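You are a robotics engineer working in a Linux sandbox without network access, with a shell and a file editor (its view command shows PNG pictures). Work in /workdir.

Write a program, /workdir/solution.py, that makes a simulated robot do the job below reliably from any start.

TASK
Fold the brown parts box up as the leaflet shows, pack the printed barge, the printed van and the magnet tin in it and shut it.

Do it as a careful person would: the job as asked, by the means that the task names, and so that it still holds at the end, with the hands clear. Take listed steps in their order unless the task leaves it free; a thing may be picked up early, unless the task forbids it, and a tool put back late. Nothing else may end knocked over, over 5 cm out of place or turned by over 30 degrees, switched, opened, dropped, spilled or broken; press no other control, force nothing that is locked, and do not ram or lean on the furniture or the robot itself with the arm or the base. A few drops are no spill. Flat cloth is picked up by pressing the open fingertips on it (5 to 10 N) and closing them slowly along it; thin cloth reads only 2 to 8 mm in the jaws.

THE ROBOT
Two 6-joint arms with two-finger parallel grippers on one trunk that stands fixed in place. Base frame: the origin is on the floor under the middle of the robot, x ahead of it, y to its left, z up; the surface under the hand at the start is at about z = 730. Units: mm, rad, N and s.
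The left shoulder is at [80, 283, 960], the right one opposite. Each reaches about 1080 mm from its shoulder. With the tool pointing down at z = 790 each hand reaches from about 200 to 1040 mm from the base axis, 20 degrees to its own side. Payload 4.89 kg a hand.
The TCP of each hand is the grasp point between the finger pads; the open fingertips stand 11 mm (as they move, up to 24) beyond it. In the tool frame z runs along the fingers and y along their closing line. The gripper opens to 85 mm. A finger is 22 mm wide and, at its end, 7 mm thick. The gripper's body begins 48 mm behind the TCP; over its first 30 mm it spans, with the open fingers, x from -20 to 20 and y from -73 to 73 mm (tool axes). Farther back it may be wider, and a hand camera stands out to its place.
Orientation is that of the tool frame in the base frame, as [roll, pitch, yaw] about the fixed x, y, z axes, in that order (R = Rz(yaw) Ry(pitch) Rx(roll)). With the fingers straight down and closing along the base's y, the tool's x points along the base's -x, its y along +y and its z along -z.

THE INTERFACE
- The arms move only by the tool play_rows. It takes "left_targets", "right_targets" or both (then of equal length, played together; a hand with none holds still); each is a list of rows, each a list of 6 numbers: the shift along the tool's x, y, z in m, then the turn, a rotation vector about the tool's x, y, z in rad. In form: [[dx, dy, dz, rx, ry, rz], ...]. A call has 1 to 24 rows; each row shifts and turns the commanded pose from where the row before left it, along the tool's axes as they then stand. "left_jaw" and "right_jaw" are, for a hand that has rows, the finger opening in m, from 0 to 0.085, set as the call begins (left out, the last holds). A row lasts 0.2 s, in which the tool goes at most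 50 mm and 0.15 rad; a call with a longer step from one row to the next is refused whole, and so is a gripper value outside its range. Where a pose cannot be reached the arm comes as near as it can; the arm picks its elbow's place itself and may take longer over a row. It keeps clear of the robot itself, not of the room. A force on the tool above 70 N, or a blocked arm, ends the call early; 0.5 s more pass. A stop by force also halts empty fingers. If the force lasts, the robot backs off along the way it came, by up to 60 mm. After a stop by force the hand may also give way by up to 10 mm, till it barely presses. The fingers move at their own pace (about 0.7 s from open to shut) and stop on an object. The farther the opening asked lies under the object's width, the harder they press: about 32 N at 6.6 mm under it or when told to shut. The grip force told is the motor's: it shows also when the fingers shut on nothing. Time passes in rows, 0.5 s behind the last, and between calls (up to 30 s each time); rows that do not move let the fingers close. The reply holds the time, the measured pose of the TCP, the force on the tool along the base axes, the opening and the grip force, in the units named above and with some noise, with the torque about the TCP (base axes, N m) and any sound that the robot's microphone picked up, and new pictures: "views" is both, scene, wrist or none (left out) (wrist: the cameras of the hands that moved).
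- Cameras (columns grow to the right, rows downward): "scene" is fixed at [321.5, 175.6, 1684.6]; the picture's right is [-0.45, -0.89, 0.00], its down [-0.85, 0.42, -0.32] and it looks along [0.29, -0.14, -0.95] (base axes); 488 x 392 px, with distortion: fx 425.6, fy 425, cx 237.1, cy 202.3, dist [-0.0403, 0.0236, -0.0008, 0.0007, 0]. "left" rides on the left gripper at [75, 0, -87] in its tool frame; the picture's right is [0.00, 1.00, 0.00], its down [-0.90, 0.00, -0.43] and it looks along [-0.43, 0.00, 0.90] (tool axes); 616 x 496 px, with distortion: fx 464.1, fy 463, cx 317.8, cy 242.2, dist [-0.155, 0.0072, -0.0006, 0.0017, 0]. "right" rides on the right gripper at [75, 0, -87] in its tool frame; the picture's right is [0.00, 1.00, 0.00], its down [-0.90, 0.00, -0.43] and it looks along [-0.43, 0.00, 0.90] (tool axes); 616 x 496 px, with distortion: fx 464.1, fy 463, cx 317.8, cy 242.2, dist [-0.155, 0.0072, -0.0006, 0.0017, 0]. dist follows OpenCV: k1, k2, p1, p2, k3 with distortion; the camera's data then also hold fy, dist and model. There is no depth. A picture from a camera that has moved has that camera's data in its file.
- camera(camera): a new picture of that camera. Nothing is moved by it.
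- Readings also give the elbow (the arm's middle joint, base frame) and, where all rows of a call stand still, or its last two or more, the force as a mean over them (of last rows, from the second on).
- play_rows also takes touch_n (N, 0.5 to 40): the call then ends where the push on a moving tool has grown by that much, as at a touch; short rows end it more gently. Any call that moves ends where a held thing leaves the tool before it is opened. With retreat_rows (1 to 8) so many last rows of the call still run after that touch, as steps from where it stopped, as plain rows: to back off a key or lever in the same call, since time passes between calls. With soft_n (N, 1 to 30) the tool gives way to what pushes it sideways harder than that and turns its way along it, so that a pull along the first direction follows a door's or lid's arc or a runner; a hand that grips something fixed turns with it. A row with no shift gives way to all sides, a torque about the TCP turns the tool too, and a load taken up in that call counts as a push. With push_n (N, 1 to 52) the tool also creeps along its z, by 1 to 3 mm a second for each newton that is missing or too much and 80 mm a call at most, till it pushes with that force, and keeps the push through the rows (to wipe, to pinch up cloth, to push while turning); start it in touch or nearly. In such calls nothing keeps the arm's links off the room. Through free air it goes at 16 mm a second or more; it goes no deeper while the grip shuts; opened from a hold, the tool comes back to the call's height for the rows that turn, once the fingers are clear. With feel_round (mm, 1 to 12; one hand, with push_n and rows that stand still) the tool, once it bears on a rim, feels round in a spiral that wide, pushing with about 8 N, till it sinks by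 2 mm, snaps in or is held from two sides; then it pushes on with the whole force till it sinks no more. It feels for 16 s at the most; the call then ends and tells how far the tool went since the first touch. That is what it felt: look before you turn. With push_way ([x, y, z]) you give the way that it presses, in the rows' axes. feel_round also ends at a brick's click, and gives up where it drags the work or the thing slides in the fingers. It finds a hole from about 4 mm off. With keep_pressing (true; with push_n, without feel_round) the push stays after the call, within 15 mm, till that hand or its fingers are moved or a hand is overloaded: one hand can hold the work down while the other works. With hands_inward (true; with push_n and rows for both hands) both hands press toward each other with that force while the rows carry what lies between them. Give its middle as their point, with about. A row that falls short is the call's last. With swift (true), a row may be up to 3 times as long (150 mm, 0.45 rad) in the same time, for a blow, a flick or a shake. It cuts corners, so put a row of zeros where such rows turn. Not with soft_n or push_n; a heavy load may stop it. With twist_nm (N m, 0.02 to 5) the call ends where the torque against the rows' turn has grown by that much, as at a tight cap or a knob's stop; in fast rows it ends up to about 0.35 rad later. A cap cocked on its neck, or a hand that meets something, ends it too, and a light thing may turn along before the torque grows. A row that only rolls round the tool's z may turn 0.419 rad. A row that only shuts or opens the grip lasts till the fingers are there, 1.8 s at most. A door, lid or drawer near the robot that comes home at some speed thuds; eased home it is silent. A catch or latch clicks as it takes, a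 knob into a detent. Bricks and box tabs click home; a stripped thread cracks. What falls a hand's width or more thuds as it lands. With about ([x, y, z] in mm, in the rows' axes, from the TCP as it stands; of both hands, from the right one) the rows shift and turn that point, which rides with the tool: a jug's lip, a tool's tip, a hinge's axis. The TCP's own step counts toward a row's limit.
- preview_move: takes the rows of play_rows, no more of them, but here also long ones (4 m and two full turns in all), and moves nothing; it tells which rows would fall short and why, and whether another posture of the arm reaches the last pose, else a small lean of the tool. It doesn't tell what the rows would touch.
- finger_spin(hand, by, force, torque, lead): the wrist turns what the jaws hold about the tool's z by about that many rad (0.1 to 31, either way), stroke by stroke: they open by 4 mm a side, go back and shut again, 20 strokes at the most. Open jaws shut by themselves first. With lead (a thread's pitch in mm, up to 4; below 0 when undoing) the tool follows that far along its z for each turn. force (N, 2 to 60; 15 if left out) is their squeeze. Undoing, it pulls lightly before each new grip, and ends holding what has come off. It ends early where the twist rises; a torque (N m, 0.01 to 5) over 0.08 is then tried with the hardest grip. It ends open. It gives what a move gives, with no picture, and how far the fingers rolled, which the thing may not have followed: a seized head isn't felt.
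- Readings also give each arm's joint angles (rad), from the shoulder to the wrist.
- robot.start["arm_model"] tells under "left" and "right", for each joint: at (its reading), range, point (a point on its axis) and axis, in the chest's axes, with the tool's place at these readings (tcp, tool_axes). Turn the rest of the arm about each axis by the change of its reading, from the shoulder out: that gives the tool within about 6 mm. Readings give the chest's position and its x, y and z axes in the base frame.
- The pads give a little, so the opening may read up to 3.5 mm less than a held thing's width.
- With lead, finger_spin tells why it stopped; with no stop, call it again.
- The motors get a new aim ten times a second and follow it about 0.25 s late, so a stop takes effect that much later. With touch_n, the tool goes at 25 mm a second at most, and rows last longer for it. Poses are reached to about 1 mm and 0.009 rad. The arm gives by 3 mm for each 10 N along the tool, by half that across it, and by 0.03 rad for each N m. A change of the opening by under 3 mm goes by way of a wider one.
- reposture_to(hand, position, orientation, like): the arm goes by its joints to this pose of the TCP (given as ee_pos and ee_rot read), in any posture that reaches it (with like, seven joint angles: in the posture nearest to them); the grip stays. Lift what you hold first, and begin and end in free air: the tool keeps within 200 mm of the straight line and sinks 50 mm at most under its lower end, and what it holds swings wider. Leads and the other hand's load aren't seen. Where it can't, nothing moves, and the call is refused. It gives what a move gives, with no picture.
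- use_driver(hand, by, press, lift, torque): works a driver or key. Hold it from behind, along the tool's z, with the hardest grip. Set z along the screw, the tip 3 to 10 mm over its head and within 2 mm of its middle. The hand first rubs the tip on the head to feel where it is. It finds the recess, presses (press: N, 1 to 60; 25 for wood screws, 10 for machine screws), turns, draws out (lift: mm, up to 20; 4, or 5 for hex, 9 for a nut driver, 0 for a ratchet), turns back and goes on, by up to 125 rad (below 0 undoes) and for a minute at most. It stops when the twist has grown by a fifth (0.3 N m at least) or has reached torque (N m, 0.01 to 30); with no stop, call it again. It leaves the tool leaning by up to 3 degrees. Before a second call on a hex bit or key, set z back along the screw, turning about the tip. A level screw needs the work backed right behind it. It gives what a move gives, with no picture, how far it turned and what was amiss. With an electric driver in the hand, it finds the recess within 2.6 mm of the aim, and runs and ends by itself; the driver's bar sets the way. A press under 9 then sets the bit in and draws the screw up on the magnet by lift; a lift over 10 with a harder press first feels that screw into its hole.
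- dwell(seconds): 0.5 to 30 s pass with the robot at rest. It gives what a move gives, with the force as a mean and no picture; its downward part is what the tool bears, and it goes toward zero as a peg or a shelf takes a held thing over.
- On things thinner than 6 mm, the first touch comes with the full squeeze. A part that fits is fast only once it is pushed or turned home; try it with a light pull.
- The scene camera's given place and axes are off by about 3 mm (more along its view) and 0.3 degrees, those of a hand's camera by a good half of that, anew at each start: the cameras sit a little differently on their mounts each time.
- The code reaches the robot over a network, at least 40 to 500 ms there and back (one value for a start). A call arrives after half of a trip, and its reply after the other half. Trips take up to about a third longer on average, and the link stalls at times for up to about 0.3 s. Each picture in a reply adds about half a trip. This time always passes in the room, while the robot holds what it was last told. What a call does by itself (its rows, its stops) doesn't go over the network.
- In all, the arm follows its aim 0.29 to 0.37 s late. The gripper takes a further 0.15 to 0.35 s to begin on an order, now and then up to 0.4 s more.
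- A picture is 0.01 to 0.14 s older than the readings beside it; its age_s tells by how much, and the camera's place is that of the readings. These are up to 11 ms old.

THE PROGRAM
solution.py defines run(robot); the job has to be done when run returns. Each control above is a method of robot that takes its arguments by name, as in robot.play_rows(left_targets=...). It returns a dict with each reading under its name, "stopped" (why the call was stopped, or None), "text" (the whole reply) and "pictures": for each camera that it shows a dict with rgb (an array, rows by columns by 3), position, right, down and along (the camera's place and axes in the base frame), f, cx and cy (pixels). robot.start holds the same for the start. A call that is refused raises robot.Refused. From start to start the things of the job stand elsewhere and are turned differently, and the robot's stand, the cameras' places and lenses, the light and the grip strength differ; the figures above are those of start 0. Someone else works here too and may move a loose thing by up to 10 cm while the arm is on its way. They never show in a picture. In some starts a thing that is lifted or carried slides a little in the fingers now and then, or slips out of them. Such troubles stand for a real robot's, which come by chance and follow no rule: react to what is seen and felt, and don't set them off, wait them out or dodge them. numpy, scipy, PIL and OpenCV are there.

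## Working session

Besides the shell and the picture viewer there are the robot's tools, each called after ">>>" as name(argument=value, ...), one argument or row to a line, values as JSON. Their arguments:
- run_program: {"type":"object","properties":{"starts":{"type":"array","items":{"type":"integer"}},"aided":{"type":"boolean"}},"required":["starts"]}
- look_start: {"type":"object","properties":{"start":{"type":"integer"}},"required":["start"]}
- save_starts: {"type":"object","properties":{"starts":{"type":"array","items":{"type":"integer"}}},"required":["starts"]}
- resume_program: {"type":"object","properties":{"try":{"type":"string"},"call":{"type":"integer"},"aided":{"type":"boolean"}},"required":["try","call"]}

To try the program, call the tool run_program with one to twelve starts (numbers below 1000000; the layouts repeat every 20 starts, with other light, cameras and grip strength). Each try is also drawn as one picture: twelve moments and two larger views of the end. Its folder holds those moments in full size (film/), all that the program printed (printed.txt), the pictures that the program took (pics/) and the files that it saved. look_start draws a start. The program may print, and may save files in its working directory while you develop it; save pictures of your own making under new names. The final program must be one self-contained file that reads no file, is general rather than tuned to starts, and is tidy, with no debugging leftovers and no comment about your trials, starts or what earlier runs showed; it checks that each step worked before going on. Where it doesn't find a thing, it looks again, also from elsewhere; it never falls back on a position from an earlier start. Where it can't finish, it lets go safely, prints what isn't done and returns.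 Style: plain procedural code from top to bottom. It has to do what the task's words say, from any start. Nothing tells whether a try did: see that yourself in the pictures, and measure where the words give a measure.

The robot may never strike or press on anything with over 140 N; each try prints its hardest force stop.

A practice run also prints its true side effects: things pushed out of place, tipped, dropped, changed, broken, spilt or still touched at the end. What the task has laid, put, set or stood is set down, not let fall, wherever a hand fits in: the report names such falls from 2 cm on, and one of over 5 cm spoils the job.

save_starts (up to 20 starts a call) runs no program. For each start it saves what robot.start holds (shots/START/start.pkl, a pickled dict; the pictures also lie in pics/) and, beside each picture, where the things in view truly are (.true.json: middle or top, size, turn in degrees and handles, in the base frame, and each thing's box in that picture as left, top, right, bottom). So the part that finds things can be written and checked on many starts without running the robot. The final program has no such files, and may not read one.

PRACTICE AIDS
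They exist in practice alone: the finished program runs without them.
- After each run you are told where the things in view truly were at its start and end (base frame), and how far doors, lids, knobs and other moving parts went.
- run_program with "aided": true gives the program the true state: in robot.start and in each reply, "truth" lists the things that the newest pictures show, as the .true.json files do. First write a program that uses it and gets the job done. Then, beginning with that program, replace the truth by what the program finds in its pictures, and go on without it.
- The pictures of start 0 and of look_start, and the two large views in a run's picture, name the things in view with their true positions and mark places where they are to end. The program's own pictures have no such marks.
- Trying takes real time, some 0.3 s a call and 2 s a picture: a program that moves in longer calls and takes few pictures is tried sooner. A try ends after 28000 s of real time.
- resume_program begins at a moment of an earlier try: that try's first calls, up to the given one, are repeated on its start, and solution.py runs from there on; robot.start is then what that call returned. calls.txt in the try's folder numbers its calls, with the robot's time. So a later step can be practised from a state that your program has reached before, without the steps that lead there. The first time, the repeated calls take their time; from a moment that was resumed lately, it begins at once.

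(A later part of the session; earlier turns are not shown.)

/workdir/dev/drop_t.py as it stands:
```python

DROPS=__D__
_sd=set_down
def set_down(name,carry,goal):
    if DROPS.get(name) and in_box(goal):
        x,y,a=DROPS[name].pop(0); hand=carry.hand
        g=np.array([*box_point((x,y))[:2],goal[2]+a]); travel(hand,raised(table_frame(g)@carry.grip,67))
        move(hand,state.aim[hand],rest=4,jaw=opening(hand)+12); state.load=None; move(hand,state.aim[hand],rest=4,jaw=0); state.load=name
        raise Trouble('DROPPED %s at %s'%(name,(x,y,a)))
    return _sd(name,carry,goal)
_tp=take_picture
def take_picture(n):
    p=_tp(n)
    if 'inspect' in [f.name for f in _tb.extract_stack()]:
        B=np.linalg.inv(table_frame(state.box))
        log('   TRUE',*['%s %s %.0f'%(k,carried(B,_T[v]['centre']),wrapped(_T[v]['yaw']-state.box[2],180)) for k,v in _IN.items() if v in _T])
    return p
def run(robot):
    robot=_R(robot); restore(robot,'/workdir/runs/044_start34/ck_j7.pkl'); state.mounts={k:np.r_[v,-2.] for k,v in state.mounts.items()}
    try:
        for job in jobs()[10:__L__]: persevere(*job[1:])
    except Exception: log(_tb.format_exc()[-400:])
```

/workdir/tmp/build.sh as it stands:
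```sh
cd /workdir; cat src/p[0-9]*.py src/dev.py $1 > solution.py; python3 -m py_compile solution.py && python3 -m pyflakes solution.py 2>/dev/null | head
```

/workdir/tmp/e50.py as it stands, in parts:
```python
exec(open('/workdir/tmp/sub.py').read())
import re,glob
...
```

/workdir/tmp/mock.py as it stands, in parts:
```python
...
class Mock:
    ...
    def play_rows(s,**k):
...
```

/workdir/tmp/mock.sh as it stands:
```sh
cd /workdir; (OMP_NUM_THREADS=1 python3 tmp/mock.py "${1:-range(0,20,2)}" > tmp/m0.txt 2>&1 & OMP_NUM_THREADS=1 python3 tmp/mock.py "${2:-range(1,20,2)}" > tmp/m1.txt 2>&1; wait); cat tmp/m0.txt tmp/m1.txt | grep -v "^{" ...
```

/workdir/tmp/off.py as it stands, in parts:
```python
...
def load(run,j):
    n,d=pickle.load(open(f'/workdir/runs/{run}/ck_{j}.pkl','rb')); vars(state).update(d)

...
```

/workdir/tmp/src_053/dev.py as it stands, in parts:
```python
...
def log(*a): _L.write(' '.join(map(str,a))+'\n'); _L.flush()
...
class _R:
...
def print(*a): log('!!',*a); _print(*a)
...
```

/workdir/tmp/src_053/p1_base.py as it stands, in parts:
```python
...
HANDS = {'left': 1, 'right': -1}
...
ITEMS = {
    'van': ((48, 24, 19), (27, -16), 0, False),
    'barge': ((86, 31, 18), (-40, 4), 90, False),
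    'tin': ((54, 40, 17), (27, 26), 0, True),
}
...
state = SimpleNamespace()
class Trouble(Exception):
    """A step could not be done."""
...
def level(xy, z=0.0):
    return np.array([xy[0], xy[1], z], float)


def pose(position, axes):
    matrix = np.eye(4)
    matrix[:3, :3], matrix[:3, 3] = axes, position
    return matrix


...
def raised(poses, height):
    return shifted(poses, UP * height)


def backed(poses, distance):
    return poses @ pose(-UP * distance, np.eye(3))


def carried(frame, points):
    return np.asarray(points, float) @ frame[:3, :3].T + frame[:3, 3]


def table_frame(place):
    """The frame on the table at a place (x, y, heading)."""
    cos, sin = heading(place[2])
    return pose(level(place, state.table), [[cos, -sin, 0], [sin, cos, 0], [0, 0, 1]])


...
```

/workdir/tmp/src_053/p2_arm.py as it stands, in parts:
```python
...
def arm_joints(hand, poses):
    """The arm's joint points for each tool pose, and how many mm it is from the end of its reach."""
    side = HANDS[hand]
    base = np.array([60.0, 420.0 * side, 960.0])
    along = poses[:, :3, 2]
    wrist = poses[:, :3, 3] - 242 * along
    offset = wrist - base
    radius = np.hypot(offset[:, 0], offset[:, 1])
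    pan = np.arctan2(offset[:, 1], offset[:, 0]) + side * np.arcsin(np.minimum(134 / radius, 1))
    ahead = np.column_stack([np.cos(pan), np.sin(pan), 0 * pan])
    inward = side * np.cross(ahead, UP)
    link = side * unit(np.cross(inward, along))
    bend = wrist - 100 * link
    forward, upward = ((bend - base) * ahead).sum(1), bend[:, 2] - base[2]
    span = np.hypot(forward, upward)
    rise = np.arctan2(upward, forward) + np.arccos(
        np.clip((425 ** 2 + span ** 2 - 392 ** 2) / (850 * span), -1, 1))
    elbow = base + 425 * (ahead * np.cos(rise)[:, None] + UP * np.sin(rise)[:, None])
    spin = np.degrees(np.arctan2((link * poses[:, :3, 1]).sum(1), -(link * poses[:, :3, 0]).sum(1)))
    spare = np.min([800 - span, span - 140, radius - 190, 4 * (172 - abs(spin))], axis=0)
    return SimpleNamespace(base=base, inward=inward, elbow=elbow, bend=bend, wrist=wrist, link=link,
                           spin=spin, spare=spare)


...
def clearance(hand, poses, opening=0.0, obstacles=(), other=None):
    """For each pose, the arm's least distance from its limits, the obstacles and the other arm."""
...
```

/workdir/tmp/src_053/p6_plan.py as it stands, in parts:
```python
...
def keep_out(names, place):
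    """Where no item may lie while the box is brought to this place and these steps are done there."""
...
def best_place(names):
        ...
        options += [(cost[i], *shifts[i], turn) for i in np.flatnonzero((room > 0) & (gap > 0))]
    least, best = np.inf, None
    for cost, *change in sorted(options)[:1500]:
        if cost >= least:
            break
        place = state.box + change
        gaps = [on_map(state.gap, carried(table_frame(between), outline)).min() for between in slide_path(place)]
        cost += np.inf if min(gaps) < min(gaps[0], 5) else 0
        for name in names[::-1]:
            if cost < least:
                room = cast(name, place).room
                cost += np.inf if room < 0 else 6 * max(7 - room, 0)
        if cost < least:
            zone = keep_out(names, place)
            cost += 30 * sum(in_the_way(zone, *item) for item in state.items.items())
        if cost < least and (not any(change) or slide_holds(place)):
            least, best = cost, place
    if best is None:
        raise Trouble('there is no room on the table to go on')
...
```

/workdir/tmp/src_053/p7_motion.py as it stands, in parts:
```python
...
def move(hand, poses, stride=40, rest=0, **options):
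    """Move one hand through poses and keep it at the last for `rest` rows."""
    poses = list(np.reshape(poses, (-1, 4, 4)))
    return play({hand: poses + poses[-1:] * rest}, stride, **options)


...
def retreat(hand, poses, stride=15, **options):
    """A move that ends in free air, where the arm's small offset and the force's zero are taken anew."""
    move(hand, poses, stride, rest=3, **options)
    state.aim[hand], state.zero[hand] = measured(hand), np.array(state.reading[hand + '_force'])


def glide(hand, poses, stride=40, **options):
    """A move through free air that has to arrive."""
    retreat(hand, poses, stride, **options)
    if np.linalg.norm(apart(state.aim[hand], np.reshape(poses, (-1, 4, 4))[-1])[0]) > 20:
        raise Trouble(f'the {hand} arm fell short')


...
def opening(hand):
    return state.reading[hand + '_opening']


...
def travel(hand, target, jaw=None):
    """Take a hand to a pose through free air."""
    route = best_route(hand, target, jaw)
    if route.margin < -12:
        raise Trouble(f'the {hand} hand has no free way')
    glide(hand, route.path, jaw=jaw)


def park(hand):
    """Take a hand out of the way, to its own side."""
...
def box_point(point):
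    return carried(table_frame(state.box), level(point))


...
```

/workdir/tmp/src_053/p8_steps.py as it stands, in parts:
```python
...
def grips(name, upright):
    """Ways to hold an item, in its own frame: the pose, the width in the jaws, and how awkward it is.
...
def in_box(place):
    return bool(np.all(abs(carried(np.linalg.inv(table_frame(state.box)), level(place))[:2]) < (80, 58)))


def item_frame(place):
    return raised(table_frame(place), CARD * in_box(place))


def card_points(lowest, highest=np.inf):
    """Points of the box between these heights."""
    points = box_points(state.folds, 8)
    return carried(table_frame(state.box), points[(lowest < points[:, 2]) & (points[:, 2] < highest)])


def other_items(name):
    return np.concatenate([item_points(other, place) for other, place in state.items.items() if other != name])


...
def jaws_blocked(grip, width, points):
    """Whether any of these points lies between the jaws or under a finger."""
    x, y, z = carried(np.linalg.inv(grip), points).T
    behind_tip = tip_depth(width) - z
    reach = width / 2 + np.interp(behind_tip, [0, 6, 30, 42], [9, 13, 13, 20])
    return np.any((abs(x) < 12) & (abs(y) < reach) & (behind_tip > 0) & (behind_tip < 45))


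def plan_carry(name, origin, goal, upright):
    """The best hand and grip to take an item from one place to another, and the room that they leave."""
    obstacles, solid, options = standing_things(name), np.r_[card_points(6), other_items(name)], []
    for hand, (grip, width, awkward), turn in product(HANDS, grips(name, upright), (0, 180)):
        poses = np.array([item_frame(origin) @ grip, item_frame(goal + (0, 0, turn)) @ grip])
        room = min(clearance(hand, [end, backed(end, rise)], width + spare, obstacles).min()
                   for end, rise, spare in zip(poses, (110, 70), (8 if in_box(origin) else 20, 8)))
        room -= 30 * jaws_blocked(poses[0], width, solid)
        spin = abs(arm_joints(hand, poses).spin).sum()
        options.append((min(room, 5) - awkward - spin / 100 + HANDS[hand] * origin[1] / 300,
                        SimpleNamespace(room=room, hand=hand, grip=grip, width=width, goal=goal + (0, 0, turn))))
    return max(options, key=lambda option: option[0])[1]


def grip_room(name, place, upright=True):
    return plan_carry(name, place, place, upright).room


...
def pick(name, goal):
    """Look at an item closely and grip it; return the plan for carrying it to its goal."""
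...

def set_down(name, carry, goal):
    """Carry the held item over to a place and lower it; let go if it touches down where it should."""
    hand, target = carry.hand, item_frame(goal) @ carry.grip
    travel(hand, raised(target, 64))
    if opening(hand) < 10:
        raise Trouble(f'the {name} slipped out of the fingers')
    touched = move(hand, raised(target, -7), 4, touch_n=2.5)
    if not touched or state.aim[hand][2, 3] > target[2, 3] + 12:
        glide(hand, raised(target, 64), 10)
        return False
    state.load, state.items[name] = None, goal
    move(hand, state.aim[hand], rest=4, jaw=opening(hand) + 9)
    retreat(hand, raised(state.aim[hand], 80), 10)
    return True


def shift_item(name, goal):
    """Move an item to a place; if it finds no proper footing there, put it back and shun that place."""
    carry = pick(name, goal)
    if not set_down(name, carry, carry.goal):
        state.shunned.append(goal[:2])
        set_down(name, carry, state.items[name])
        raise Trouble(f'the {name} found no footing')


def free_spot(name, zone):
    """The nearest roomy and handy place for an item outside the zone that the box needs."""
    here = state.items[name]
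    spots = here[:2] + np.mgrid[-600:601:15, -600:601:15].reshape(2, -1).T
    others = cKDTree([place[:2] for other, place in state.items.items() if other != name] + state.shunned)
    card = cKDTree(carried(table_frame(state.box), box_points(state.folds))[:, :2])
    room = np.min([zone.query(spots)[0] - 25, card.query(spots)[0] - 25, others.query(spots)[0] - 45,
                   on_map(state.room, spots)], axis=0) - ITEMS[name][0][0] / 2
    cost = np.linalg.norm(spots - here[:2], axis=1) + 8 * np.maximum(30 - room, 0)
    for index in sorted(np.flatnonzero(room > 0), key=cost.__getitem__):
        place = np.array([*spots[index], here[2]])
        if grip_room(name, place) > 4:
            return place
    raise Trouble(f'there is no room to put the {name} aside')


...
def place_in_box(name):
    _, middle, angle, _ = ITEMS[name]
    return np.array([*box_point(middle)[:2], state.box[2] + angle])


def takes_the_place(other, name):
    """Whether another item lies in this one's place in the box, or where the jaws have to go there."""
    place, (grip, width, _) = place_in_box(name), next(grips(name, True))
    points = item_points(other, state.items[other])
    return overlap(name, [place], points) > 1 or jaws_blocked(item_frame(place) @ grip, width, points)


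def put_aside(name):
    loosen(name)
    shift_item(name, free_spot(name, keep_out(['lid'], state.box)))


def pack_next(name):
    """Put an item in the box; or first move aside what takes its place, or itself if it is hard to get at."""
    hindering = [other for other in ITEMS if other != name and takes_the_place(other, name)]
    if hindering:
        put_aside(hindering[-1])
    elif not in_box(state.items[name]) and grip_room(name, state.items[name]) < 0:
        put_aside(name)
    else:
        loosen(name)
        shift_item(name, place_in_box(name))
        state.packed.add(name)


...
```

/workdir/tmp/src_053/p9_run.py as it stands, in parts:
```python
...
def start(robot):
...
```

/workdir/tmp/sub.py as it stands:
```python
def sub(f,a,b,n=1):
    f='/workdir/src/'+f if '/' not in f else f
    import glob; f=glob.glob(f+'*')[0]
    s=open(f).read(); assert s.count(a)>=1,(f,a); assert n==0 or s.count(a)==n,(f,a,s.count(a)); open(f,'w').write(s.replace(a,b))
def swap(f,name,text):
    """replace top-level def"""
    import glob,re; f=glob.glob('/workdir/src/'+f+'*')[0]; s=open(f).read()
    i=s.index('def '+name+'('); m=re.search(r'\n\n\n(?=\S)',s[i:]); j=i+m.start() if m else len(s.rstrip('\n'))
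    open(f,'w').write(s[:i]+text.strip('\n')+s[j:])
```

```bash
cd /workdir && cat > dev/k1.py <<'E'
def run(robot):
    R=robot; robot=_R(robot); start(robot)
    for hand in HANDS:
        glide(hand, raised(state.aim[hand], max(0, state.table + 320 - state.aim[hand][2, 3])), jaw=0); park(hand)
    A=np.array([[-0.93,0.36,0],np.cross([0.16,0.4,-0.9],[-0.93,0.36,0]),[0.16,0.4,-0.9]]); M=np.array([[0,1,0],[-0.9,0,-0.43],[-0.43,0,0.9]])
    U,_,V=np.linalg.svd(A.T@M); Rm=U@V; P=pose(np.array([285,-441,956.])-Rm@(75,0,-87),Rm); log(P)
    travel('right',P,jaw=43)
    a=arm_joints('right',np.array([P,raised(P,-50),raised(P,-108)])); log('spin',a.spin,'spare',a.spare)
    r=R.preview_move(right_targets=[[0,0,0.012,0,0,0]]*9); log(r['text'])
    for k in range(9):
        r=R.play_rows(right_targets=[[0,0,0.011,0,0,0]]+[[0]*6]*3); log(r['right_ee_pos'],r['right_ee_rot'],r['right_joint angles'] if 'right_joint angles' in r else [x for x in r if 'joint' in x],[l for l in r['text'].split('\n') if 'short' in l or 'clear' in l])
    log(r['text']); R.camera(camera='scene')
E
sh tmp/build.sh dev/k1.py
```

```text
(no output)
```

>>> run_program(
  starts=[55],
  aided=true,
)

```text
start 55: the program ran to its end; ended at 30 s after 16 calls; force stops 0; side effects: none; picture: runs/054_start55/film.png
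truly, at the start (base frame, mm): brown parts box middle [337.0, -354.0, 731.0], turned -52.0 degrees; printed barge middle [416.0, -125.0, 739.0], turned -141.0 degrees; brown parts box inside top [339.0, -353.0, 733.0], turned -52.0 degrees; printed van middle [516.0, -637.0, 739.0], turned -128.0 degrees; magnet tin middle [344.0, -623.0, 738.0], turned -78.0 degrees; brown parts box right side middle [402.0, -436.0, 731.0], turned to 0.0 degrees (shut 90.0, open 0.0); brown parts box right front ear middle [333.0, -489.0, 731.0], turned to -0.0 degrees (shut 90.0, open 0.0); brown parts box right back ear middle [467.0, -384.0, 731.0], turned to 0.0 degrees (shut 90.0, open 0.0); brown parts box front wall middle [271.0, -405.0, 731.0], turned to -0.0 degrees (shut 90.0, open 0.0); brown parts box lid flap middle [525.0, -207.0, 731.0], turned to 0.0 degrees (shut 90.0, open 0.0); brown parts box right lid wing middle [526.0, -325.0, 731.0], turned to 0.0 degrees (shut 90.0, open 0.0); brown parts box wall top middle [251.0, -421.0, 731.0], turned to -0.0 degrees (shut 90.0, open 0.0); brown parts box back wall middle [404.0, -302.0, 731.0], turned to -0.0 degrees (shut 90.0, open 0.0); brown parts box inner wall middle [231.0, -437.0, 731.0], turned to 0.0 degrees (shut 90.0, open 0.0); brown parts box left lid wing middle [411.0, -178.0, 731.0], turned to 0.0 degrees (shut 90.0, open 0.0); brown parts box lid middle [466.0, -253.0, 731.0], turned to -0.0 degrees (shut 90.0, open 0.0)
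truly, at the end (base frame, mm): brown parts box middle [337.0, -354.0, 731.0], turned -52.0 degrees; printed barge middle [416.0, -125.0, 739.0], turned -141.0 degrees; brown parts box inside top [339.0, -353.0, 733.0], turned -52.0 degrees; printed van middle [516.0, -637.0, 739.0], turned -128.0 degrees; magnet tin middle [344.0, -623.0, 738.0], turned -78.0 degrees; brown parts box front wall middle [271.0, -405.0, 731.0], turned to -0.0 degrees (shut 90.0, open 0.0); brown parts box wall top middle [251.0, -421.0, 731.0], turned to -0.0 degrees (shut 90.0, open 0.0); brown parts box inner wall middle [231.0, -437.0, 731.0], turned to 0.0 degrees (shut 90.0, open 0.0); brown parts box right side middle [402.0, -436.0, 731.0], turned to 0.0 degrees (shut 90.0, open 0.0); brown parts box left side middle [273.0, -271.0, 731.0], turned to 0.0 degrees (shut 90.0, open 0.0); brown parts box back wall middle [404.0, -302.0, 731.0], turned to -0.0 degrees (shut 90.0, open 0.0); brown parts box right front ear middle [333.0, -489.0, 731.0], turned to -0.0 degrees (shut 90.0, open 0.0); brown parts box left front ear middle [205.0, -325.0, 731.0], turned to -0.0 degrees (shut 90.0, open 0.0); brown parts box right back ear middle [467.0, -384.0, 731.0], turned to 0.0 degrees (shut 90.0, open 0.0); brown parts box left back ear middle [339.0, -220.0, 731.0], turned to 0.0 degrees (shut 90.0, open 0.0); brown parts box lid middle [466.0, -253.0, 731.0], turned to -0.0 degrees (shut 90.0, open 0.0)
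truly, parts that move: brown parts box right side turns from 90 (shut) to 0 (open) degrees: 0 at the start, 0 to 0 on the way, 0 at the end; brown parts box right front ear turns from 90 (shut) to 0 (open) degrees: -0 at the start, -0 to -0 on the way, -0 at the end; brown parts box right back ear turns from 90 (shut) to 0 (open) degrees: 0 at the start, 0 to 0 on the way, 0 at the end; brown parts box front wall turns from 90 (shut) to 0 (open) degrees: -0 at the start, -0 to -0 on the way, -0 at the end; brown parts box lid flap turns from 90 (shut) to 0 (open) degrees: 0 at the start, 0 to 0 on the way, 0 at the end; brown parts box right lid wing turns from 90 (shut) to 0 (open) degrees: 0 at the start, 0 to 0 on the way, 0 at the end; brown parts box wall top turns from 90 (shut) to 0 (open) degrees: -0 at the start, -0 to -0 on the way, -0 at the end; brown parts box back wall turns from 90 (shut) to 0 (open) degrees: -0 at the start, -0 to -0 on the way, -0 at the end
```

```bash
cd /workdir && cat runs/054_start55/log.txt | cut -c1-600
```

```text
1 2s retreat<glide l [ 556.7  -71.7 1050.3] F[0.1 0.5 0.3] op0.0 
2 7s retreat<glide<travel l [ 308.2  477.1 1050.7] F[-0.5 -0.5 -0.6] op0.0 
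3 9s retreat<glide r [ 431.8 -499.9 1049.7] F[0.  0.3 0.9] op0.0 
4 11s retreat<glide<travel r [ 310.1 -476.7 1052. ] F[ 0.2 -0.4 -0.7] op0.0 
[[  -0.4   -0.9    0.   312.3]
 [  -0.9    0.4   -0.  -371.1]
 [  -0.    -0.    -1.   869.1]
 [   0.     0.     0.     1. ]]
5 17s retreat<glide<travel r [ 313.8 -373.3  868.3] F[ 0.4 -0.5  0.1] op43.0 
spin [-89.3 -89.3 -89.3] spare [ 52.   15.8 -13.8]
right hand would fall short: row 5, 6, 7, 8, 9 (row 5: the arm would meet the robot's body; short by 6.0 mm and 0.0 rad; no clear posture reaches the last pose from here; it does with the tool turned by [-0.087, -0.244, 0.0] rad about the base axes)
[312.9, -372.8, 857.2] [-3.136, 0.002, -1.939] [-0.365, -0.466, 0.0, 2.698, 2.238, 1.569, -1.566] []
[313.9, -372.0, 846.0] [-3.136, 0.002, -1.939] [-0.36, -0.421, 0.0, 2.717, 2.3, 1.569, -1.562] []
[313.9, -372.0, 835.9] [-3.136, 0.002, -1.939] [-0.36, -0.38, 0.0, 2.737, 2.361, 1.569, -1.562] []
[314.1, -372.1, 824.6] [-3.136, 0.002, -1.939] [-0.36, -0.328, 0.0, 2.756, 2.431, 1.569, -1.562] []
[313.4, -373.0, 815.4] [-3.138, 0.002, -1.939] [-0.365, -0.288, 0.0, 2.772, 2.489, 1.569, -1.567] ["right hand out of reach, approached as far as the arm can: row 1 (row 1: the arm would meet the robot's body; short by 3.0 mm and 0.0 rad)"]
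[313.5, -372.9, 814.5] [-3.136, 0.002, -1.939] [-0.365, -0.283, 0.0, 2.773, 2.496, 1.569, -1.567] ["right hand out of reach, approached as far as the arm can: row 1 (row 1: the arm would meet the robot's body; short by 10.0 mm and 0.0 rad)"]
[313.5, -372.9, 814.6] [-3.136, 0.002, -1.939] [-0.365, -0.283, 0.0, 2.773, 2.496, 1.569, -1.567] ["right hand out of reach, approached as far as the arm can: row 1 (row 1: the arm would meet the robot's body; short by 11.0 mm and 0.0 rad)"]
[313.5, -372.9, 814.6] [-3.136, 0.002, -1.939] [-0.365, -0.283, 0.0, 2.773, 2.496, 1.569, -1.567] ["right hand out of reach, approached as far as the arm can: row 1 (row 1: the arm would meet the robot's body; short by 11.0 mm and 0.0 rad)"]
[313.5, -372.9, 814.6] [-3.136, 0.002, -1.939] [-0.365, -0.283, 0.0, 2.773, 2.496, 1.569, -1.567] ["right hand out of reach, approached as far as the arm can: row 1 (row 1: the arm would meet the robot's body; short by 11.0 mm and 0.0 rad)"]
clock: 29.4
left_ee_pos: [308.1, 477.1, 1050.7]
left_ee_rot: [-3.14, -0.003, -2.909]
left_force: [-0.6, 0.1, 0.0]
left_wrist_torque: [-0.02, 0.05, 0.0]
left_opening: 0.0
left_grasp_force: 13.2
left_joint angles: [-0.778, -0.702, 0.0, 2.25, 1.545, 1.571, -0.546]
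left_elbow: [-127.4, 223.7, 1286.4]
right_ee_pos: [313.5, -372.9, 814.6]
right_ee_rot: [-3.136, 0.002, -1.939]
right_force: [0.6, 0.3, -0.4]
right_wrist_torque: [0.01, -0.02, -0.01]
right_opening: 43.0
right_grasp_force: 0.1
right_joint angles: [-0.365, -0.283, 0.0, 2.773, 2.496, 1.569, -1.567]
right_elbow: [-49.0, -371.0, 1368.9]
right hand out of reach, approached as far as the arm can: row 1 (row 1: the arm would meet the robot's body; short by 11.0 mm and 0.0 rad)
right joints allow a turn about the tool's z of: [0.0, -1.396]
chest position: [0.1, -0.0, 960.0]
chest axes: [[1.0, 0.0, 0.0], [0.0, 1.0, 0.0], [0.0, 0.0, 1.0]]
```

```bash
cd /workdir && python3 - <<'E'
import glob,re
for r in ('053_start55','053_start58','053_start52'):
    C=[l.split() for l in open(f'runs/{r}/calls.txt')]; pics=[p.split('_')[-1][:-4] for p in sorted(glob.glob(f'runs/{r}/pics/*.png')) if '/000_' not in p]
    out=[];k=0;t=0
    for n,tt,_,w in C:
        d=float(tt)-t; t=float(tt)
        if w=='camera': out.append(f'\n[{n} {pics[k]}]'); k+=1
        else: out.append(('W' if w=='dwell' else '')+f'{d:.1f}')
    L=' '.join(out).split('\n'); print(r)
    for l in L:
        m=re.match(r'\[(\d+)',l)
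        if m and {'55':195,'58':150,'52':150}[r[-2:]]<int(m.group(1))<{'55':275,'58':245,'52':215}[r[-2:]]: print('  ',l)
E
awk '/begin<fold_front|pin<begin/{c++} /roll_front/{f=1} f{print} /CHECKPOINT j5/{exit}' $(ls -d runs/04[4678]_start* | head -1)/log.txt | cut -c1-110 | head -44
```

```text
053_start55
   [200 scene] 6.8 
   [202 right] 12.4 5.7 2.3 3.5 1.6 6.7 1.4 
   [210 right] 3.6 2.5 2.6 1.1 2.3 4.4 2.0 1.7 2.5 5.7 2.5 3.5 1.9 1.9 1.9 1.8 2.1 3.9 2.6 2.3 5.8 3.7 3.2 1.5 W2.7 5.0 1.7 2.4 2.5 1.7 2.5 5.7 1.1 5.4 
   [245 right] 8.5 5.7 3.5 4.6 5.7 2.8 2.0 5.8 2.3 
   [255 right] 8.0 5.7 1.1 3.4 1.6 5.7 5.8 1.6 
   [264 right] 3.0 2.3 3.3 1.1 2.3 4.1 1.8 1.5 1.9 5.7 2.5 W2.8 4.7 2.5 2.5 1.7 2.4 5.7 1.1 5.7 2.7 
053_start58
   [159 scene] 8.0 
   [161 left] 16.4 5.9 3.1 5.0 4.8 4.9 6.0 1.3 2.5 5.8 1.3 5.7 
   [174 left] 9.5 6.1 2.1 5.0 2.9 2.3 5.9 2.1 
   [183 left] 9.0 5.9 3.5 3.6 1.7 4.9 
   [190 left] 3.3 2.7 3.1 1.3 2.7 1.8 4.3 2.1 1.6 2.1 5.8 2.7 W3.0 4.9 2.6 2.7 1.8 2.6 5.9 3.4 3.9 
   [212 left] 6.9 3.6 1.7 5.9 3.3 
   [218 right] 3.3 2.7 2.9 1.2 2.5 4.3 2.1 1.7 2.1 5.9 2.6 W2.9 4.9 2.7 2.7 1.9 2.6 5.9 3.2 4.3 
   [239 left] 8.5 2.3 3.5 1.7 5.5 
053_start52
   [177 right] 11.7 
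   [179 right] 2.5 3.3 2.5 2.7 1.9 4.3 2.1 2.9 5.4 4.3 4.6 4.1 2.0 3.9 
   [194 right] 8.8 5.5 3.3 1.3 5.5 3.3 
   [201 right] 2.8 2.1 2.9 0.9 2.2 1.7 3.9 1.7 1.3 1.7 5.6 2.3 W2.6 4.5 2.3 2.3 1.5 2.3 5.4 5.5 1.5 
115 375s touch_table<lift_edge<roll_front r [   0.4 -172.3   24.3] F[-0.8 -0.6 -0.5] op0.0 stopped in row 10 (
116 376s lift_edge<roll_front<fold_front r [   0.5 -172.1   24. ] F[ 0.9 -0.8  4.7] op0.0 
117 379s push_and_lift<lift_edge<roll_front r [   0.4 -167.1   24.1] F[ 2.3 -9.1  3.6] op0.0 
118 380s push_and_lift<lift_edge<roll_front r [   0.3 -166.6   24.1] F[  1.4 -10.9   4. ] op0.0 
119 385s push_and_lift<lift_edge<roll_front r [  -0.2 -137.7   63.3] F[ 0.  -3.1  2.3] op0.0 
120 387s lift_edge<roll_front<fold_front r [   0.2 -143.1   68.1] F[-0.1 -1.3  0.1] op0.0 
121 389s lift_edge<roll_front<fold_front r [  -0.5 -173.1   68. ] F[ 0.2  0.8 -0.6] op0.0 
122 391s retreat<glide<travel r [  -0.  -172.9   53.6] F[ 0.1 -0.3 -0.8] op0.0 
123 397s roll_front<fold_front r [ -0.2 -78.5  98.5] F[ 1.5 -2.   2.5] op0.0 
124 399s roll_front<fold_front r [  0.1 -35.8  79.4] F[-0.1  0.4  2.4] op0.0 
125 403s roll_front<fold_front r [  0.2 -25.1  36.1] F[-1.   2.8  1.1] op0.0 
!! fold_front: INJECTED ('at_inner_wall', 1, 'roll_front')
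126 406s retreat<let_go r [ -0.  -26.4 125.9] F[ 0.3  0.8 -0.6] op0.0 
127 408s retreat<unpin<let_go l [-0.5 54.  44. ] F[0.3 1.  0.2] op0.0 
128 411s retreat<let_go l [ -2.   99.2 121.9] F[-0.2  0.6  0.7] op0.0 
129 417s retreat<glide<travel l [-462.7  172.   295.8] F[-0.2 -0.8  0. ] op0.0 
130 420s retreat<glide<travel l [-524.1  181.9  319.5] F[ 0.4 -1.   0.3] op0.0 
131 426s retreat<glide<travel r [ 157.3 -490.5  320.1] F[-0.6 -0.1 -0.4] op0.0 
132 CAM scene look_again 
   fit 0.77 [550.2 -23.9 314.1] {'fw': 50, 'wt': 18, 'iw': 55} 0.9s
   SEE scene True  err [-0.8  0.1] 0.1
133 432s retreat<glide<travel r [ 11.3  70.2 266.8] F[ 0.4 -0.3 -0.3] op84.9 
134 CAM right look_from<look_down<inspect fw=48 iw=71 lbe=90 lfe=89 ls=90 rbe=86 rfe=87 rs=90 wt=6
   fit 0.93 [550.7 -21.7 314.2] {'fw': 37, 'wt': 45, 'iw': 55} 1.3s
   SEE right True  err [-0.3  2.3] 0.2
   ITEMS ['van', 'barge', 'tin'] van (array([0.1, 3. ]), 1) barge (array([-4.3,  1. ]), -1)
   ITEMS ['van', 'barge', 'tin'] van (array([0.7, 2.3]), -2) barge (array([-1.3, -1.7]), -1) tin (array([2.7, 
   PLACE [550.7 -21.7 314.2] [0. 0. 0.] 0s
   PLACE [550.7 -21.7 314.2] [0. 0. 0.] 0s
135 446s retreat<glide<travel r [ 160.4 -491.8  321.4] F[ 0.1 -0.1  0. ] op84.9 
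136 452s retreat<glide<travel l [-125.6  103.2  146.7] F[-0.2  0.2 -0.7] op0.0 
137 454s retreat<glide<travel l [-0.2 81.3 92.7] F[-0.7  0.3 -0.2] op0.0 
138 458s pin<begin<fold_front l [ 0.2 56.1 35.2] F[-0.4  0.8  0.1] op0.0 
139 460s pin<begin<fold_front l [ 0.1 56.2 28.4] F[-7.6 -5.  29.8] op0.0 
140 465s retreat<glide<travel r [   0.4 -101.2  228. ] F[-0.6  0.6 -0.8] op0.0 
141 CAM right look_from<begin<fold_front fw=48 iw=71 lbe=90 lfe=89 ls=90 rbe=86 rfe=87 rs=90
   fit 0.84 [554.1 -20.7 313.7] {'fw': 40, 'wt': 45, 'iw': 55} 1.0s
   SEE right True  err [2.1 3.3] -0.3
142 472s retreat<glide<travel r [  35.5 -124.    95. ] F[-0.4  0.8  0.1] op80.9 
143 474s retreat<glide<travel r [  35.6 -123.8   94.8] F[-0.6  0.6  0.2] op80.9 
144 477s gather_front<fold_front r [ 36.  -57.4  59.5] F[ 1.4 -1.5 -0.1] op80.9 
145 480s gather_front<fold_front r [ 35.7 -44.2  59.7] F[ 0.4 -3.5 -0.2] op81.4 stopped in row 10 (right hand)
146 CAM right gather_front<fold_front fw=89 iw=71 lbe=90 lfe=90 ls=90 rbe=86 rfe=90 rs=89 wt=6
147 483s gather_front<fold_front r [ 35.9 -52.6  57.9] F[-1.3 -3.4  1.7] op65.6 
```

```bash
cd /workdir && python3 - <<'E'
import glob,re
for r,a,b in (('053_start55',140,203),('053_start58',115,185),('053_start52',115,180)):
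    C=[l.split() for l in open(f'runs/{r}/calls.txt')]; pics=[p.split('_')[-1][:-4] for p in sorted(glob.glob(f'runs/{r}/pics/*.png')) if '/000_' not in p]
    out=[];k=0;t=0
    for n,tt,_,w in C:
        d=float(tt)-t; t=float(tt)
        if w=='camera': out.append(f'\n[{n} {pics[k]}]'); k+=1
        else: out.append(('W' if w=='dwell' else '')+f'{d:.1f}')
    L=' '.join(out).split('\n'); print(r)
    for l in L:
        m=re.match(r'\[(\d+)',l)
        if m and a<int(m.group(1))<b: print('  ',l)
E
grep -l "passed its limit" runs/04*/log.txt runs/03[89]*/log.txt; f=$(grep -l "passed its limit" runs/04[4-9]*/log.txt | head -1); grep -B8 -A3 "passed its limit" $f | cut -c1-130 | head -16
```

```text
053_start55
   [153 right] 12.4 2.9 3.5 1.4 5.4 
   [159 left] 3.7 5.7 2.2 3.0 2.3 2.7 6.6 2.3 2.9 2.3 3.4 3.5 1.5 2.6 1.8 2.4 5.7 5.7 2.9 
   [179 right] 8.6 6.5 2.3 3.3 1.5 6.6 1.5 
   [187 right] 3.1 2.5 2.3 1.6 1.8 3.7 1.7 3.3 5.7 2.2 6.7 1.6 
   [200 scene] 6.8 
   [202 right] 12.4 5.7 2.3 3.5 1.6 6.7 1.4 
053_start58
   [125 left] 10.3 5.3 3.6 1.7 6.8 3.1 
   [132 left] 3.3 2.4 3.1 1.2 2.7 4.7 2.0 1.9 2.4 5.9 2.6 3.7 2.0 2.1 2.0 2.1 2.0 2.1 2.0 4.1 1.5 4.3 3.5 5.8 3.1 5.0 
   [159 scene] 8.0 
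   [161 left] 16.4 5.9 3.1 5.0 4.8 4.9 6.0 1.3 2.5 5.8 1.3 5.7 
   [174 left] 9.5 6.1 2.1 5.0 2.9 2.3 5.9 2.1 
   [183 left] 9.0 5.9 3.5 3.6 1.7 4.9 
053_start52
   [135 right] 9.4 5.5 2.9 3.4 1.3 4.7 
   [142 right] 2.8 2.1 3.0 0.9 2.1 4.4 1.7 1.5 2.1 5.5 2.3 3.4 1.7 1.7 1.7 1.7 1.7 1.8 3.7 1.5 2.1 6.5 2.9 3.1 1.3 W2.6 4.7 2.4 2.3 2.3 2.4 2.4 5.1 2.6 
   [177 right] 11.7 
   [179 right] 2.5 3.3 2.5 2.7 1.9 4.3 2.1 2.9 5.4 4.3 4.6 4.1 2.0 3.9 
runs/042_start21/log.txt
runs/042_start25/log.txt
runs/042_start26/log.txt
runs/042_start30/log.txt
runs/042_start31/log.txt
runs/042_start37/log.txt
runs/042_start38/log.txt
runs/044_start38/log.txt
runs/038_start15/log.txt
runs/039_start21/log.txt
runs/039_start38/log.txt
110 371s lift_edge<roll_front<fold_front l [  -1.5 -144.    66.9] F[-0.9 -2.1 -1.1] op0.1 
111 373s lift_edge<roll_front<fold_front l [   0.3 -175.9   67.5] F[ 0.3 -0.4  0.7] op0.1 
112 375s retreat<glide<travel l [   0.  -174.8   53.8] F[ 0.7 -0.4 -0.5] op0.1 
113 381s roll_front<fold_front l [ -1.7 -77.7  98. ] F[-1.4 -1.7  2.7] op0.1 
114 384s roll_front<fold_front l [ -0.4 -33.8  79.7] F[ 0.8 -2.   2.9] op0.1 
115 388s roll_front<fold_front l [ -1.7 -24.5  37.8] F[-0.1  1.4  3.2] op0.1 
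116 390s roll_front<fold_front l [ -1.1 -26.8  34.2] F[2.1 2.4 1.9] op0.1 
117 392s roll_front<fold_front l [ -1.  -28.8  34.1] F[-0.9 11.   0.4] op0.1 
118 394s roll_front<fold_front l [ -1.4 -30.8  35.8] F[0.7 1.8 1.9] op0.1 stopped in row 4 (left hand): the force on the tool pass
!! fold_front: stopped in row 4 (left hand): the force on the tool passed its limit at 70 N (the readings are from after the stop)
119 398s retreat<let_go l [ -0.6 -24.  125. ] F[ 0.7  1.  -1. ] op0.1 
120 400s retreat<unpin<let_go r [ 0.1 50.6 41.3] F[-0.2  0.2  0.9] op0.0 
121 403s retreat<let_go r [  0.2  96.8 117.3] F[-0.9  0.2 -0.1] op0.0 
```

```bash
cd /workdir && sed -n 1,105p src/p5*.py
```

```text
# ------------------------------------------------------------------- tool paths in the box frame

FLOOR_EDGE = 61.5
WALL = 45.0
LID = 114.6
TAB = 36


def fingers(crease, out, point, lean=0.0, corner=-1):
    """Shut fingers, narrow side to the box, with the tip's inner (-1) or outer (+1) corner at a
    point given as (outward, upward) from a crease."""
    axes = tool_axes(out, lean)
    where = level(crease, CARD / 2) + level(out) * point[0] + UP * point[1]
    return pose(where - axes @ (10 * corner, 0, 23), axes)


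def at_front(point, lean, corner=-1):
    return fingers((0, -FLOOR_EDGE), FRONT, point, lean, corner)


def at_back(point, lean, corner=-1):
    return fingers((0, FLOOR_EDGE), BACK, point, lean, corner)


def behind(angle, distance):
    """Where the tip's corner is when it bears on the outer face of a panel raised to this angle."""
    return distance * heading(angle) - 2.5 * heading(angle + 90)


def on_lid(wall, lid, distance):
    return WALL * heading(wall) + behind(wall + lid, distance)


def sweep_path(crease, out, length, top, lean=20, depth=11):
    """Get under a panel that stands off the table, and fold it over to `top`."""
    path = []
    for angle in np.linspace(15, top, int((top - 15) / 7) + 2):
        tilt = max(0, min(np.interp(angle, [25, 60], [lean - 10, lean]), 174 - angle))
        if angle < 90 - tilt:
            point = (length * heading(angle) - 1.5 * heading(angle + 90)
                     - depth * heading(90 - tilt) + heading(-tilt))
        else:
            point = behind(angle, length - depth)
        lowest = 20 * np.sin(np.radians(tilt)) + 3.5
        if angle < 57 and point[1] < lowest:
            point = point + (lowest - point[1]) * np.array([np.tan(np.radians(tilt)), 1])
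        path.append(fingers(crease, out, point, tilt))
    return np.array([shifted(path[0], level(out) * 8)] + path)


def ear_path(side, end):
    """Swing an ear of a raised side inward, far enough that it springs back to square."""
    crease = np.array([side * 84.5, end * 58.5, 16])
    tip = np.array([(a * x, b * y, 0) for x, y in ((11, 6.5), (7, 12)) for a in (1, -1) for b in (1, -1)])
    path = []
    for angle in np.linspace(-60, 162, 25):
        axes = tool_axes((side, 0), np.interp(angle, [90, 150], [10, -2]))
        cos, sin = heading(angle)
        along, normal = np.array([-side * sin, end * cos, 0]), np.array([-side * cos, -end * sin, 0])
        where = crease + 38 * along - normal * (1.5 + (tip @ axes.T @ normal).max())
        path.append(pose(where - 24 * axes[:, 2], axes))


def inner_wall_path():
    """Carry the front wall up by its inner wall, then roll that over the ears and down inside."""
    carry = (((98, 11), 10), ((90, 11), 10), ((84, 22), 10), ((75, 36), 10), ((58, 54), 10), ((38, 69), 10),
             ((17, 76), 8), ((-7, 73), 4), ((-27, 62), 0), ((-35, 54), 0))
    roll = ((-17, 47), (-17, 40), (-20, 34), (-23, 27), (-24, 18), (-25, 11))
    return np.array([at_front(point, lean) for point, lean in carry] + [at_front(point, 0, 1) for point in roll])


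def at_inner_wall(point):
    return at_front(point, -7, 1)


def astride_tab(way, point=(1.5, 6), lean=0, width=10):
    """Jaws across the front wall at a tab, the outer fingertip at a point (outward, upward) from its crease."""
    tilt = Rotation.from_euler('x', lean, degrees=True).as_matrix()
    tip = np.array([TAB * way, -FLOOR_EDGE - point[0], CARD / 2 + point[1]])
    return pose(tip + tilt @ (0, width / 2, tip_depth(width)), tilt @ tool_axes((way, 0)))


def holding(tip, out, lean=30):
    axes = tool_axes(out, lean)
    return pose(np.array(tip, float) - 24 * axes[:, 2], axes)


def approach(hold):
    return raised(backed(hold, 50), 15)


def wall_top_holds(way):
    """Ways to press on the top of the front wall, leaning away from the hand that holds its inner wall."""
    return np.array([fingers((-68 * way, -56.5), heading(90 + 90 * way + turn), (0, 61), lean, 1)
                     for turn in (0, 25, -25, 45, -45) for lean in (40, 50)])


def holds_at(point, away):
    """Ways to pin the flat card at a point, leaning more or less away from the other hand."""
    return np.array([holding(level(point, CARD + 11), heading(bearing(away) + turn))
                     for turn in (0, 30, -30, 60, -60)])


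GATHER_FRONT = (((1, 20), 45, 65), ((1, 21), 43, 52), ((1, 22), 30, 42), ((1, 22), 15, 34), ((1, 19), 3, 27),
```

```bash
cd /workdir && python3 - <<'E'
exec(open('/workdir/tmp/sub.py').read())
sub('p2','800 - span, span - 140,','800 - span, span - 158,')
sub('p8',"""        room = min(clearance(hand, [end, backed(end, rise)], width + spare, obstacles).min()
                   for end, rise, spare in zip(poses, (110, 70), (8 if in_box(origin) else 20, 8)))
        room -= 30 * jaws_blocked(poses[0], width, solid)
""","""        room = min(clearance(hand, [end, backed(end, rise)], width + spare, obstacles).min()
                   for end, rise, spare in zip(poses, (110, 70), (8 if in_box(origin) else 20, 8)))
        room = min(room, 4 * clearance(hand, poses).min()) - 30 * jaws_blocked(poses[0], width, solid)
""")
E
cat > tmp/t9.py <<'E'
exec(open('/workdir/tmp/off.py').read())
load('044_start34','j7')
def B(x,y,a): return np.array([*box_point((x,y))[:2],state.box[2]+a])
far=dict(state.items)
for n in ITEMS:
    card=cKDTree(card_points(30)); oth=cKDTree(other_items(n))
    for g,w,_ in grips(n,True):
        P=item_frame(place_in_box(n))@g
        print(n,[(h,round(clearance(h,[P,backed(P,70)],w+8,[card]).min()),round(clearance(h,[P,backed(P,70)],w+8,[oth]).min())) for h in HANDS])
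    state.items[n]=place_in_box(n)
for d in (0,3,6,9,11):
    state.items['barge']=B(-40+d,4,90); state.items['tin']=far['tin']; print(d,takes_the_place('barge','tin'),plan_carry('tin',far['tin'],place_in_box('tin'),True).room)
state.items['barge']=B(-40,4,90)
for d in (0,3,6,8):
    state.items['van']=B(27,-16+d,0); print(d,takes_the_place('van','tin'),plan_carry('tin',far['tin'],place_in_box('tin'),True).room)
E
python3 tmp/t9.py
```

```text
van [('left', -6, 50), ('right', -6, 92)]
van [('left', -6, 92), ('right', -6, 92)]
barge [('left', -9, 6), ('right', -9, 6)]
barge [('left', -9, 6), ('right', -9, 6)]
tin [('left', -21, 2), ('right', -21, 2)]
tin [('left', -10, 2), ('right', -10, 2)]
0 False -9.76692846584143
3 False -9.76692846584143
6 False -9.76692846584143
9 False -9.76692846584143
11 False -9.76692846584143
0 False -9.76692846584143
3 False -9.76692846584143
6 False -9.76692846584143
8 False -9.76692846584143
```

```bash
cd /workdir && python3 - <<'E'
exec(open('/workdir/tmp/sub.py').read())
swap('p8','place_in_box','''
def place_in_box(name, box):
    _, middle, angle, _ = ITEMS[name]
    return np.array([*carried(table_frame(box), level(middle))[:2], box[2] + angle])


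def packing_reach(box):
    """How well the arms reach the items' places while the box lies here."""
    return min(max(clearance(hand, table_frame(place_in_box(name, box)) @ grip)[0]
                   for hand, (grip, _, _) in product(HANDS, grips(name, True))) for name in ITEMS)


def handy(name, place):
    """Whether one hand can take an item from this place straight into the box."""
    return grip_room(name, place) > 0 and plan_carry(name, place, place_in_box(name, state.box), True).room > -12
''')
sub('p8',"place, (grip, width, _) = place_in_box(name), next","place, (grip, width, _) = place_in_box(name, state.box), next")
sub('p8',"shift_item(name, place_in_box(name))","shift_item(name, place_in_box(name, state.box))")
sub('p8',"elif not in_box(state.items[name]) and grip_room(name, state.items[name]) < 0:","elif not in_box(state.items[name]) and not handy(name, state.items[name]):")
sub('p8',"shift_item(name, free_spot(name, keep_out(['lid'], state.box)))","shift_item(name, free_spot(name, keep_out(['lid'], state.box), to_pack=True))")
sub('p8',"def free_spot(name, zone):","def free_spot(name, zone, to_pack=False):")
sub('p8',"        if grip_room(name, place) > 4:\n","        if grip_room(name, place) > 4 and (not to_pack or handy(name, place)):\n")
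swap('p8','set_down','''
def set_down(name, carry, goal):
    """Carry the held item over to a place and lower it; let go if it touches down where it should."""
    hand, target = carry.hand, item_frame(goal) @ carry.grip
    travel(hand, raised(target, 64))
    if opening(hand) < 10:
        raise Trouble(f'the {name} slipped out of the fingers')
    touched = move(hand, raised(target, -7), 4, touch_n=2.5)
    if not touched or state.aim[hand][2, 3] > target[2, 3] + 12:
        retreat(hand, raised(target, 64), 10)
        raise Trouble(f'the {name} found no footing')
    state.load, state.items[name] = None, goal
    move(hand, state.aim[hand], rest=4, jaw=opening(hand) + 9)
    retreat(hand, raised(state.aim[hand], 80), 10)
''')
swap('p8','shift_item','''
def shift_item(name, goal):
    """Move an item to a place; if it cannot be set down there, put it back and shun that place."""
    carry = pick(name, goal)
    try:
        set_down(name, carry, carry.goal)
    except Trouble:
        if state.load and opening(carry.hand) > 10:
            state.shunned.append(goal[:2])
            set_down(name, carry, state.items[name])
        raise
''')
sub('p6',"""        for name in names[::-1]:
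            if cost < least:
""","""        cost += np.inf if 'lid' in names and not state.packed and packing_reach(place) < 10 else 0
        for name in names[::-1]:
            if cost < least:
""")
E
awk 'length>120{print FILENAME": "FNR}' src/p*.py; grep -n "place_in_box" src/p*.py dev/drop_t.py; time sh tmp/mock.sh | cut -c1-330
```

```text
src/p8_steps.py:527:def place_in_box(name, box):
src/p8_steps.py:534:    return min(max(clearance(hand, table_frame(place_in_box(name, box)) @ grip)[0]
src/p8_steps.py:540:    return grip_room(name, place) > 0 and plan_carry(name, place, place_in_box(name, state.box), True).room > -12
src/p8_steps.py:545:    place, (grip, width, _) = place_in_box(name, state.box), next(grips(name, True))
src/p8_steps.py:564:        shift_item(name, place_in_box(name, state.box))
0 ok 1059s 344 calls ['barge[-105.  -90.]', 'slide[ 0.  0. 20.]'] {'pin<press_wall_top': (-4, 'l arm 5 at [501.  41. 815.] barge')} 22s
1 ok 972s 321 calls ['slide[-75. -45.   0.]'] {'pin<press_wall_top': (-6, 'l arm 5 at [465.   5. 817.] None'), 'leave_inner_wall<fold_front': (-5, 'r arm 8 at [528. -39. 750.] None')} 13s
2 ok 1030s 331 calls ['slide[-60.  45. -40.]', 'slide[-15.   0.   0.]'] {'pin<press_wall_top': (-6, 'l arm 5 at [434.  38. 817.] tin'), 'leave_inner_wall<fold_front': (-5, 'r arm 8 at [451. -37. 750.] tin')} 17s
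3 ok 1060s 346 calls ['slide[-60. -75.   0.]', 'slide[-15. 105.  40.]'] {'pin<press_wall_top': (-6, 'r arm 5 at [619. 111. 817.] tin'), 'leave_inner_wall<fold_front': (-5, 'l arm 8 at [555. 152. 750.] tin')} 19s
4 ok 1019s 331 calls ['slide[45. 60.  0.]', 'slide[-75. -45.   0.]'] {'pin<press_wall_top': (-6, 'l arm 5 at [530. -97. 817.] tin'), 'leave_inner_wall<fold_front': (-5, 'r arm 8 at [ 599. -129.  750.] tin')} 9s
5 ok 1016s 328 calls ['slide[-60.   0.   0.]'] {'pin<press_wall_top': (-6, 'l arm 5 at [524. 127. 817.] tin'), 'leave_inner_wall<fold_front': (-5, 'r arm 8 at [552.  55. 750.] tin')} 9s
6 ok 959s 318 calls [] {'pin<press_wall_top': (-4, 'l arm 5 at [505. -94. 815.] tin'), 'retreat<withdraw': (-14, 'r reach spin138 at [775.  48. 909.] tin'), 'retreat<travel': (-12, 'r reach spin133 at [697.  24. 975.] tin')} 9s
7 ok 1014s 333 calls ['slide[30. 15. 20.]', 'slide[-30.   0.   0.]'] {'pin<press_wall_top': (-6, 'l arm 5 at [470. -10. 817.] tin'), 'leave_inner_wall<fold_front': (-5, 'r arm 8 at [523. -66. 750.] tin')} 10s
8 ok 988s 325 calls ['slide[-15.  30.   0.]', 'slide[-45. -30.   0.]'] {'pin<press_wall_top': (-6, 'l arm 5 at [517. -36. 817.] tin'), 'leave_inner_wall<fold_front': (-5, 'r arm 8 at [589. -63. 750.] tin')} 10s
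9 ok 1018s 333 calls ['slide[-75. -15.   0.]', 'slide[15. 30.  0.]'] {'pin<press_wall_top': (-6, 'r arm 5 at [748.  70. 817.] tin'), 'leave_inner_wall<fold_front': (-5, 'l arm 8 at [695. 125. 750.] tin')} 10s
10 ok 1032s 333 calls ['slide[ 15. -90.   0.]'] {'pin<press_wall_top': (-4, 'l arm 5 at [528.  32. 815.] tin')} 12s
11 ok 1058s 341 calls ['slide[  0. -45.   0.]', 'slide[-75.   0.   0.]', 'tin[-30.   0.]'] {'pin<press_wall_top': (-6, 'l arm 5 at [550.  77. 817.] tin'), 'leave_inner_wall<fold_front': (-5, 'r arm 8 at [590.  11. 750.] tin')} 16s
12 ok 1036s 337 calls ['slide[-15. -15.   0.]', 'slide[-45. -45.  20.]'] {'pin<press_wall_top': (-6, 'l arm 5 at [493. -96. 817.] tin'), 'leave_inner_wall<fold_front': (-5, 'r arm 8 at [ 545. -152.  750.] tin')} 15s
13 ok 1075s 348 calls ['slide[  0. -15.  20.]', 'slide[-30.   0.   0.]', 'barge[-60.  15.]'] {'pin<press_wall_top': (-5, 'l arm 9 at [313.  41. 817.] tin'), 'leave_inner_wall<fold_front': (-4, 'r arm 8 at [367. -12. 750.] tin')} 16s
14 ok 1060s 347 calls ['slide[-15. -15.   0.]', 'slide[-105.  -30.   20.]', 'van[-90. -30.]'] {'pin<press_wall_top': (-6, 'l arm 5 at [621. -14. 817.] tin'), 'leave_inner_wall<fold_front': (-5, 'r arm 8 at [656. -83. 750.] tin')} 18s
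15 ok 1138s 362 calls ['slide[120. 180.  20.]', 'barge[ 150. -330.]', 'slide[ -75. -225.    0.]'] {'pin<press_wall_top': (-6, 'l arm 5 at [ 363. -182.  817.] barge'), 'leave_inner_wall<fold_front': (-5, 'r arm 8 at [ 435. -210.  750.] barge')} 60s
16 ok 1030s 337 calls ['slide[30. 45.  0.]', 'slide[-30. -75.   0.]', 'van[-15. -15.]'] {'pin<press_wall_top': (-6, 'l arm 5 at [541. -27. 817.] tin'), 'leave_inner_wall<fold_front': (-5, 'r arm 8 at [602. -73. 750.] tin')} 14s
17 ok 1039s 340 calls ['slide[30. 45.  0.]', 'van[ 45. -15.]', 'slide[-60. -60.   0.]'] {'pin<press_wall_top': (-6, 'l arm 5 at [491.  12. 817.] van'), 'leave_inner_wall<fold_front': (-5, 'r arm 8 at [559. -22. 750.] van')} 38s
18 ok 1043s 341 calls ['slide[  0. 105.  40.]', 'tin[-75.   0.]'] {'pin<press_wall_top': (-6, 'r arm 5 at [690.  21. 817.] tin'), 'leave_inner_wall<fold_front': (-5, 'l arm 8 at [634.  72. 750.] tin')} 15s
19 ok 1068s 344 calls ['slide[-90.  15.   0.]', 'barge[ 465. -210.]'] {'pin<press_wall_top': (-6, 'l arm 9 at [726.  65. 817.] barge'), 'leave_inner_wall<fold_front': (-5, 'r arm 12 at [670.  13. 750.] barge')} 25s
real	3m36.170s
user	5m52.247s
sys	0m0.696s
```

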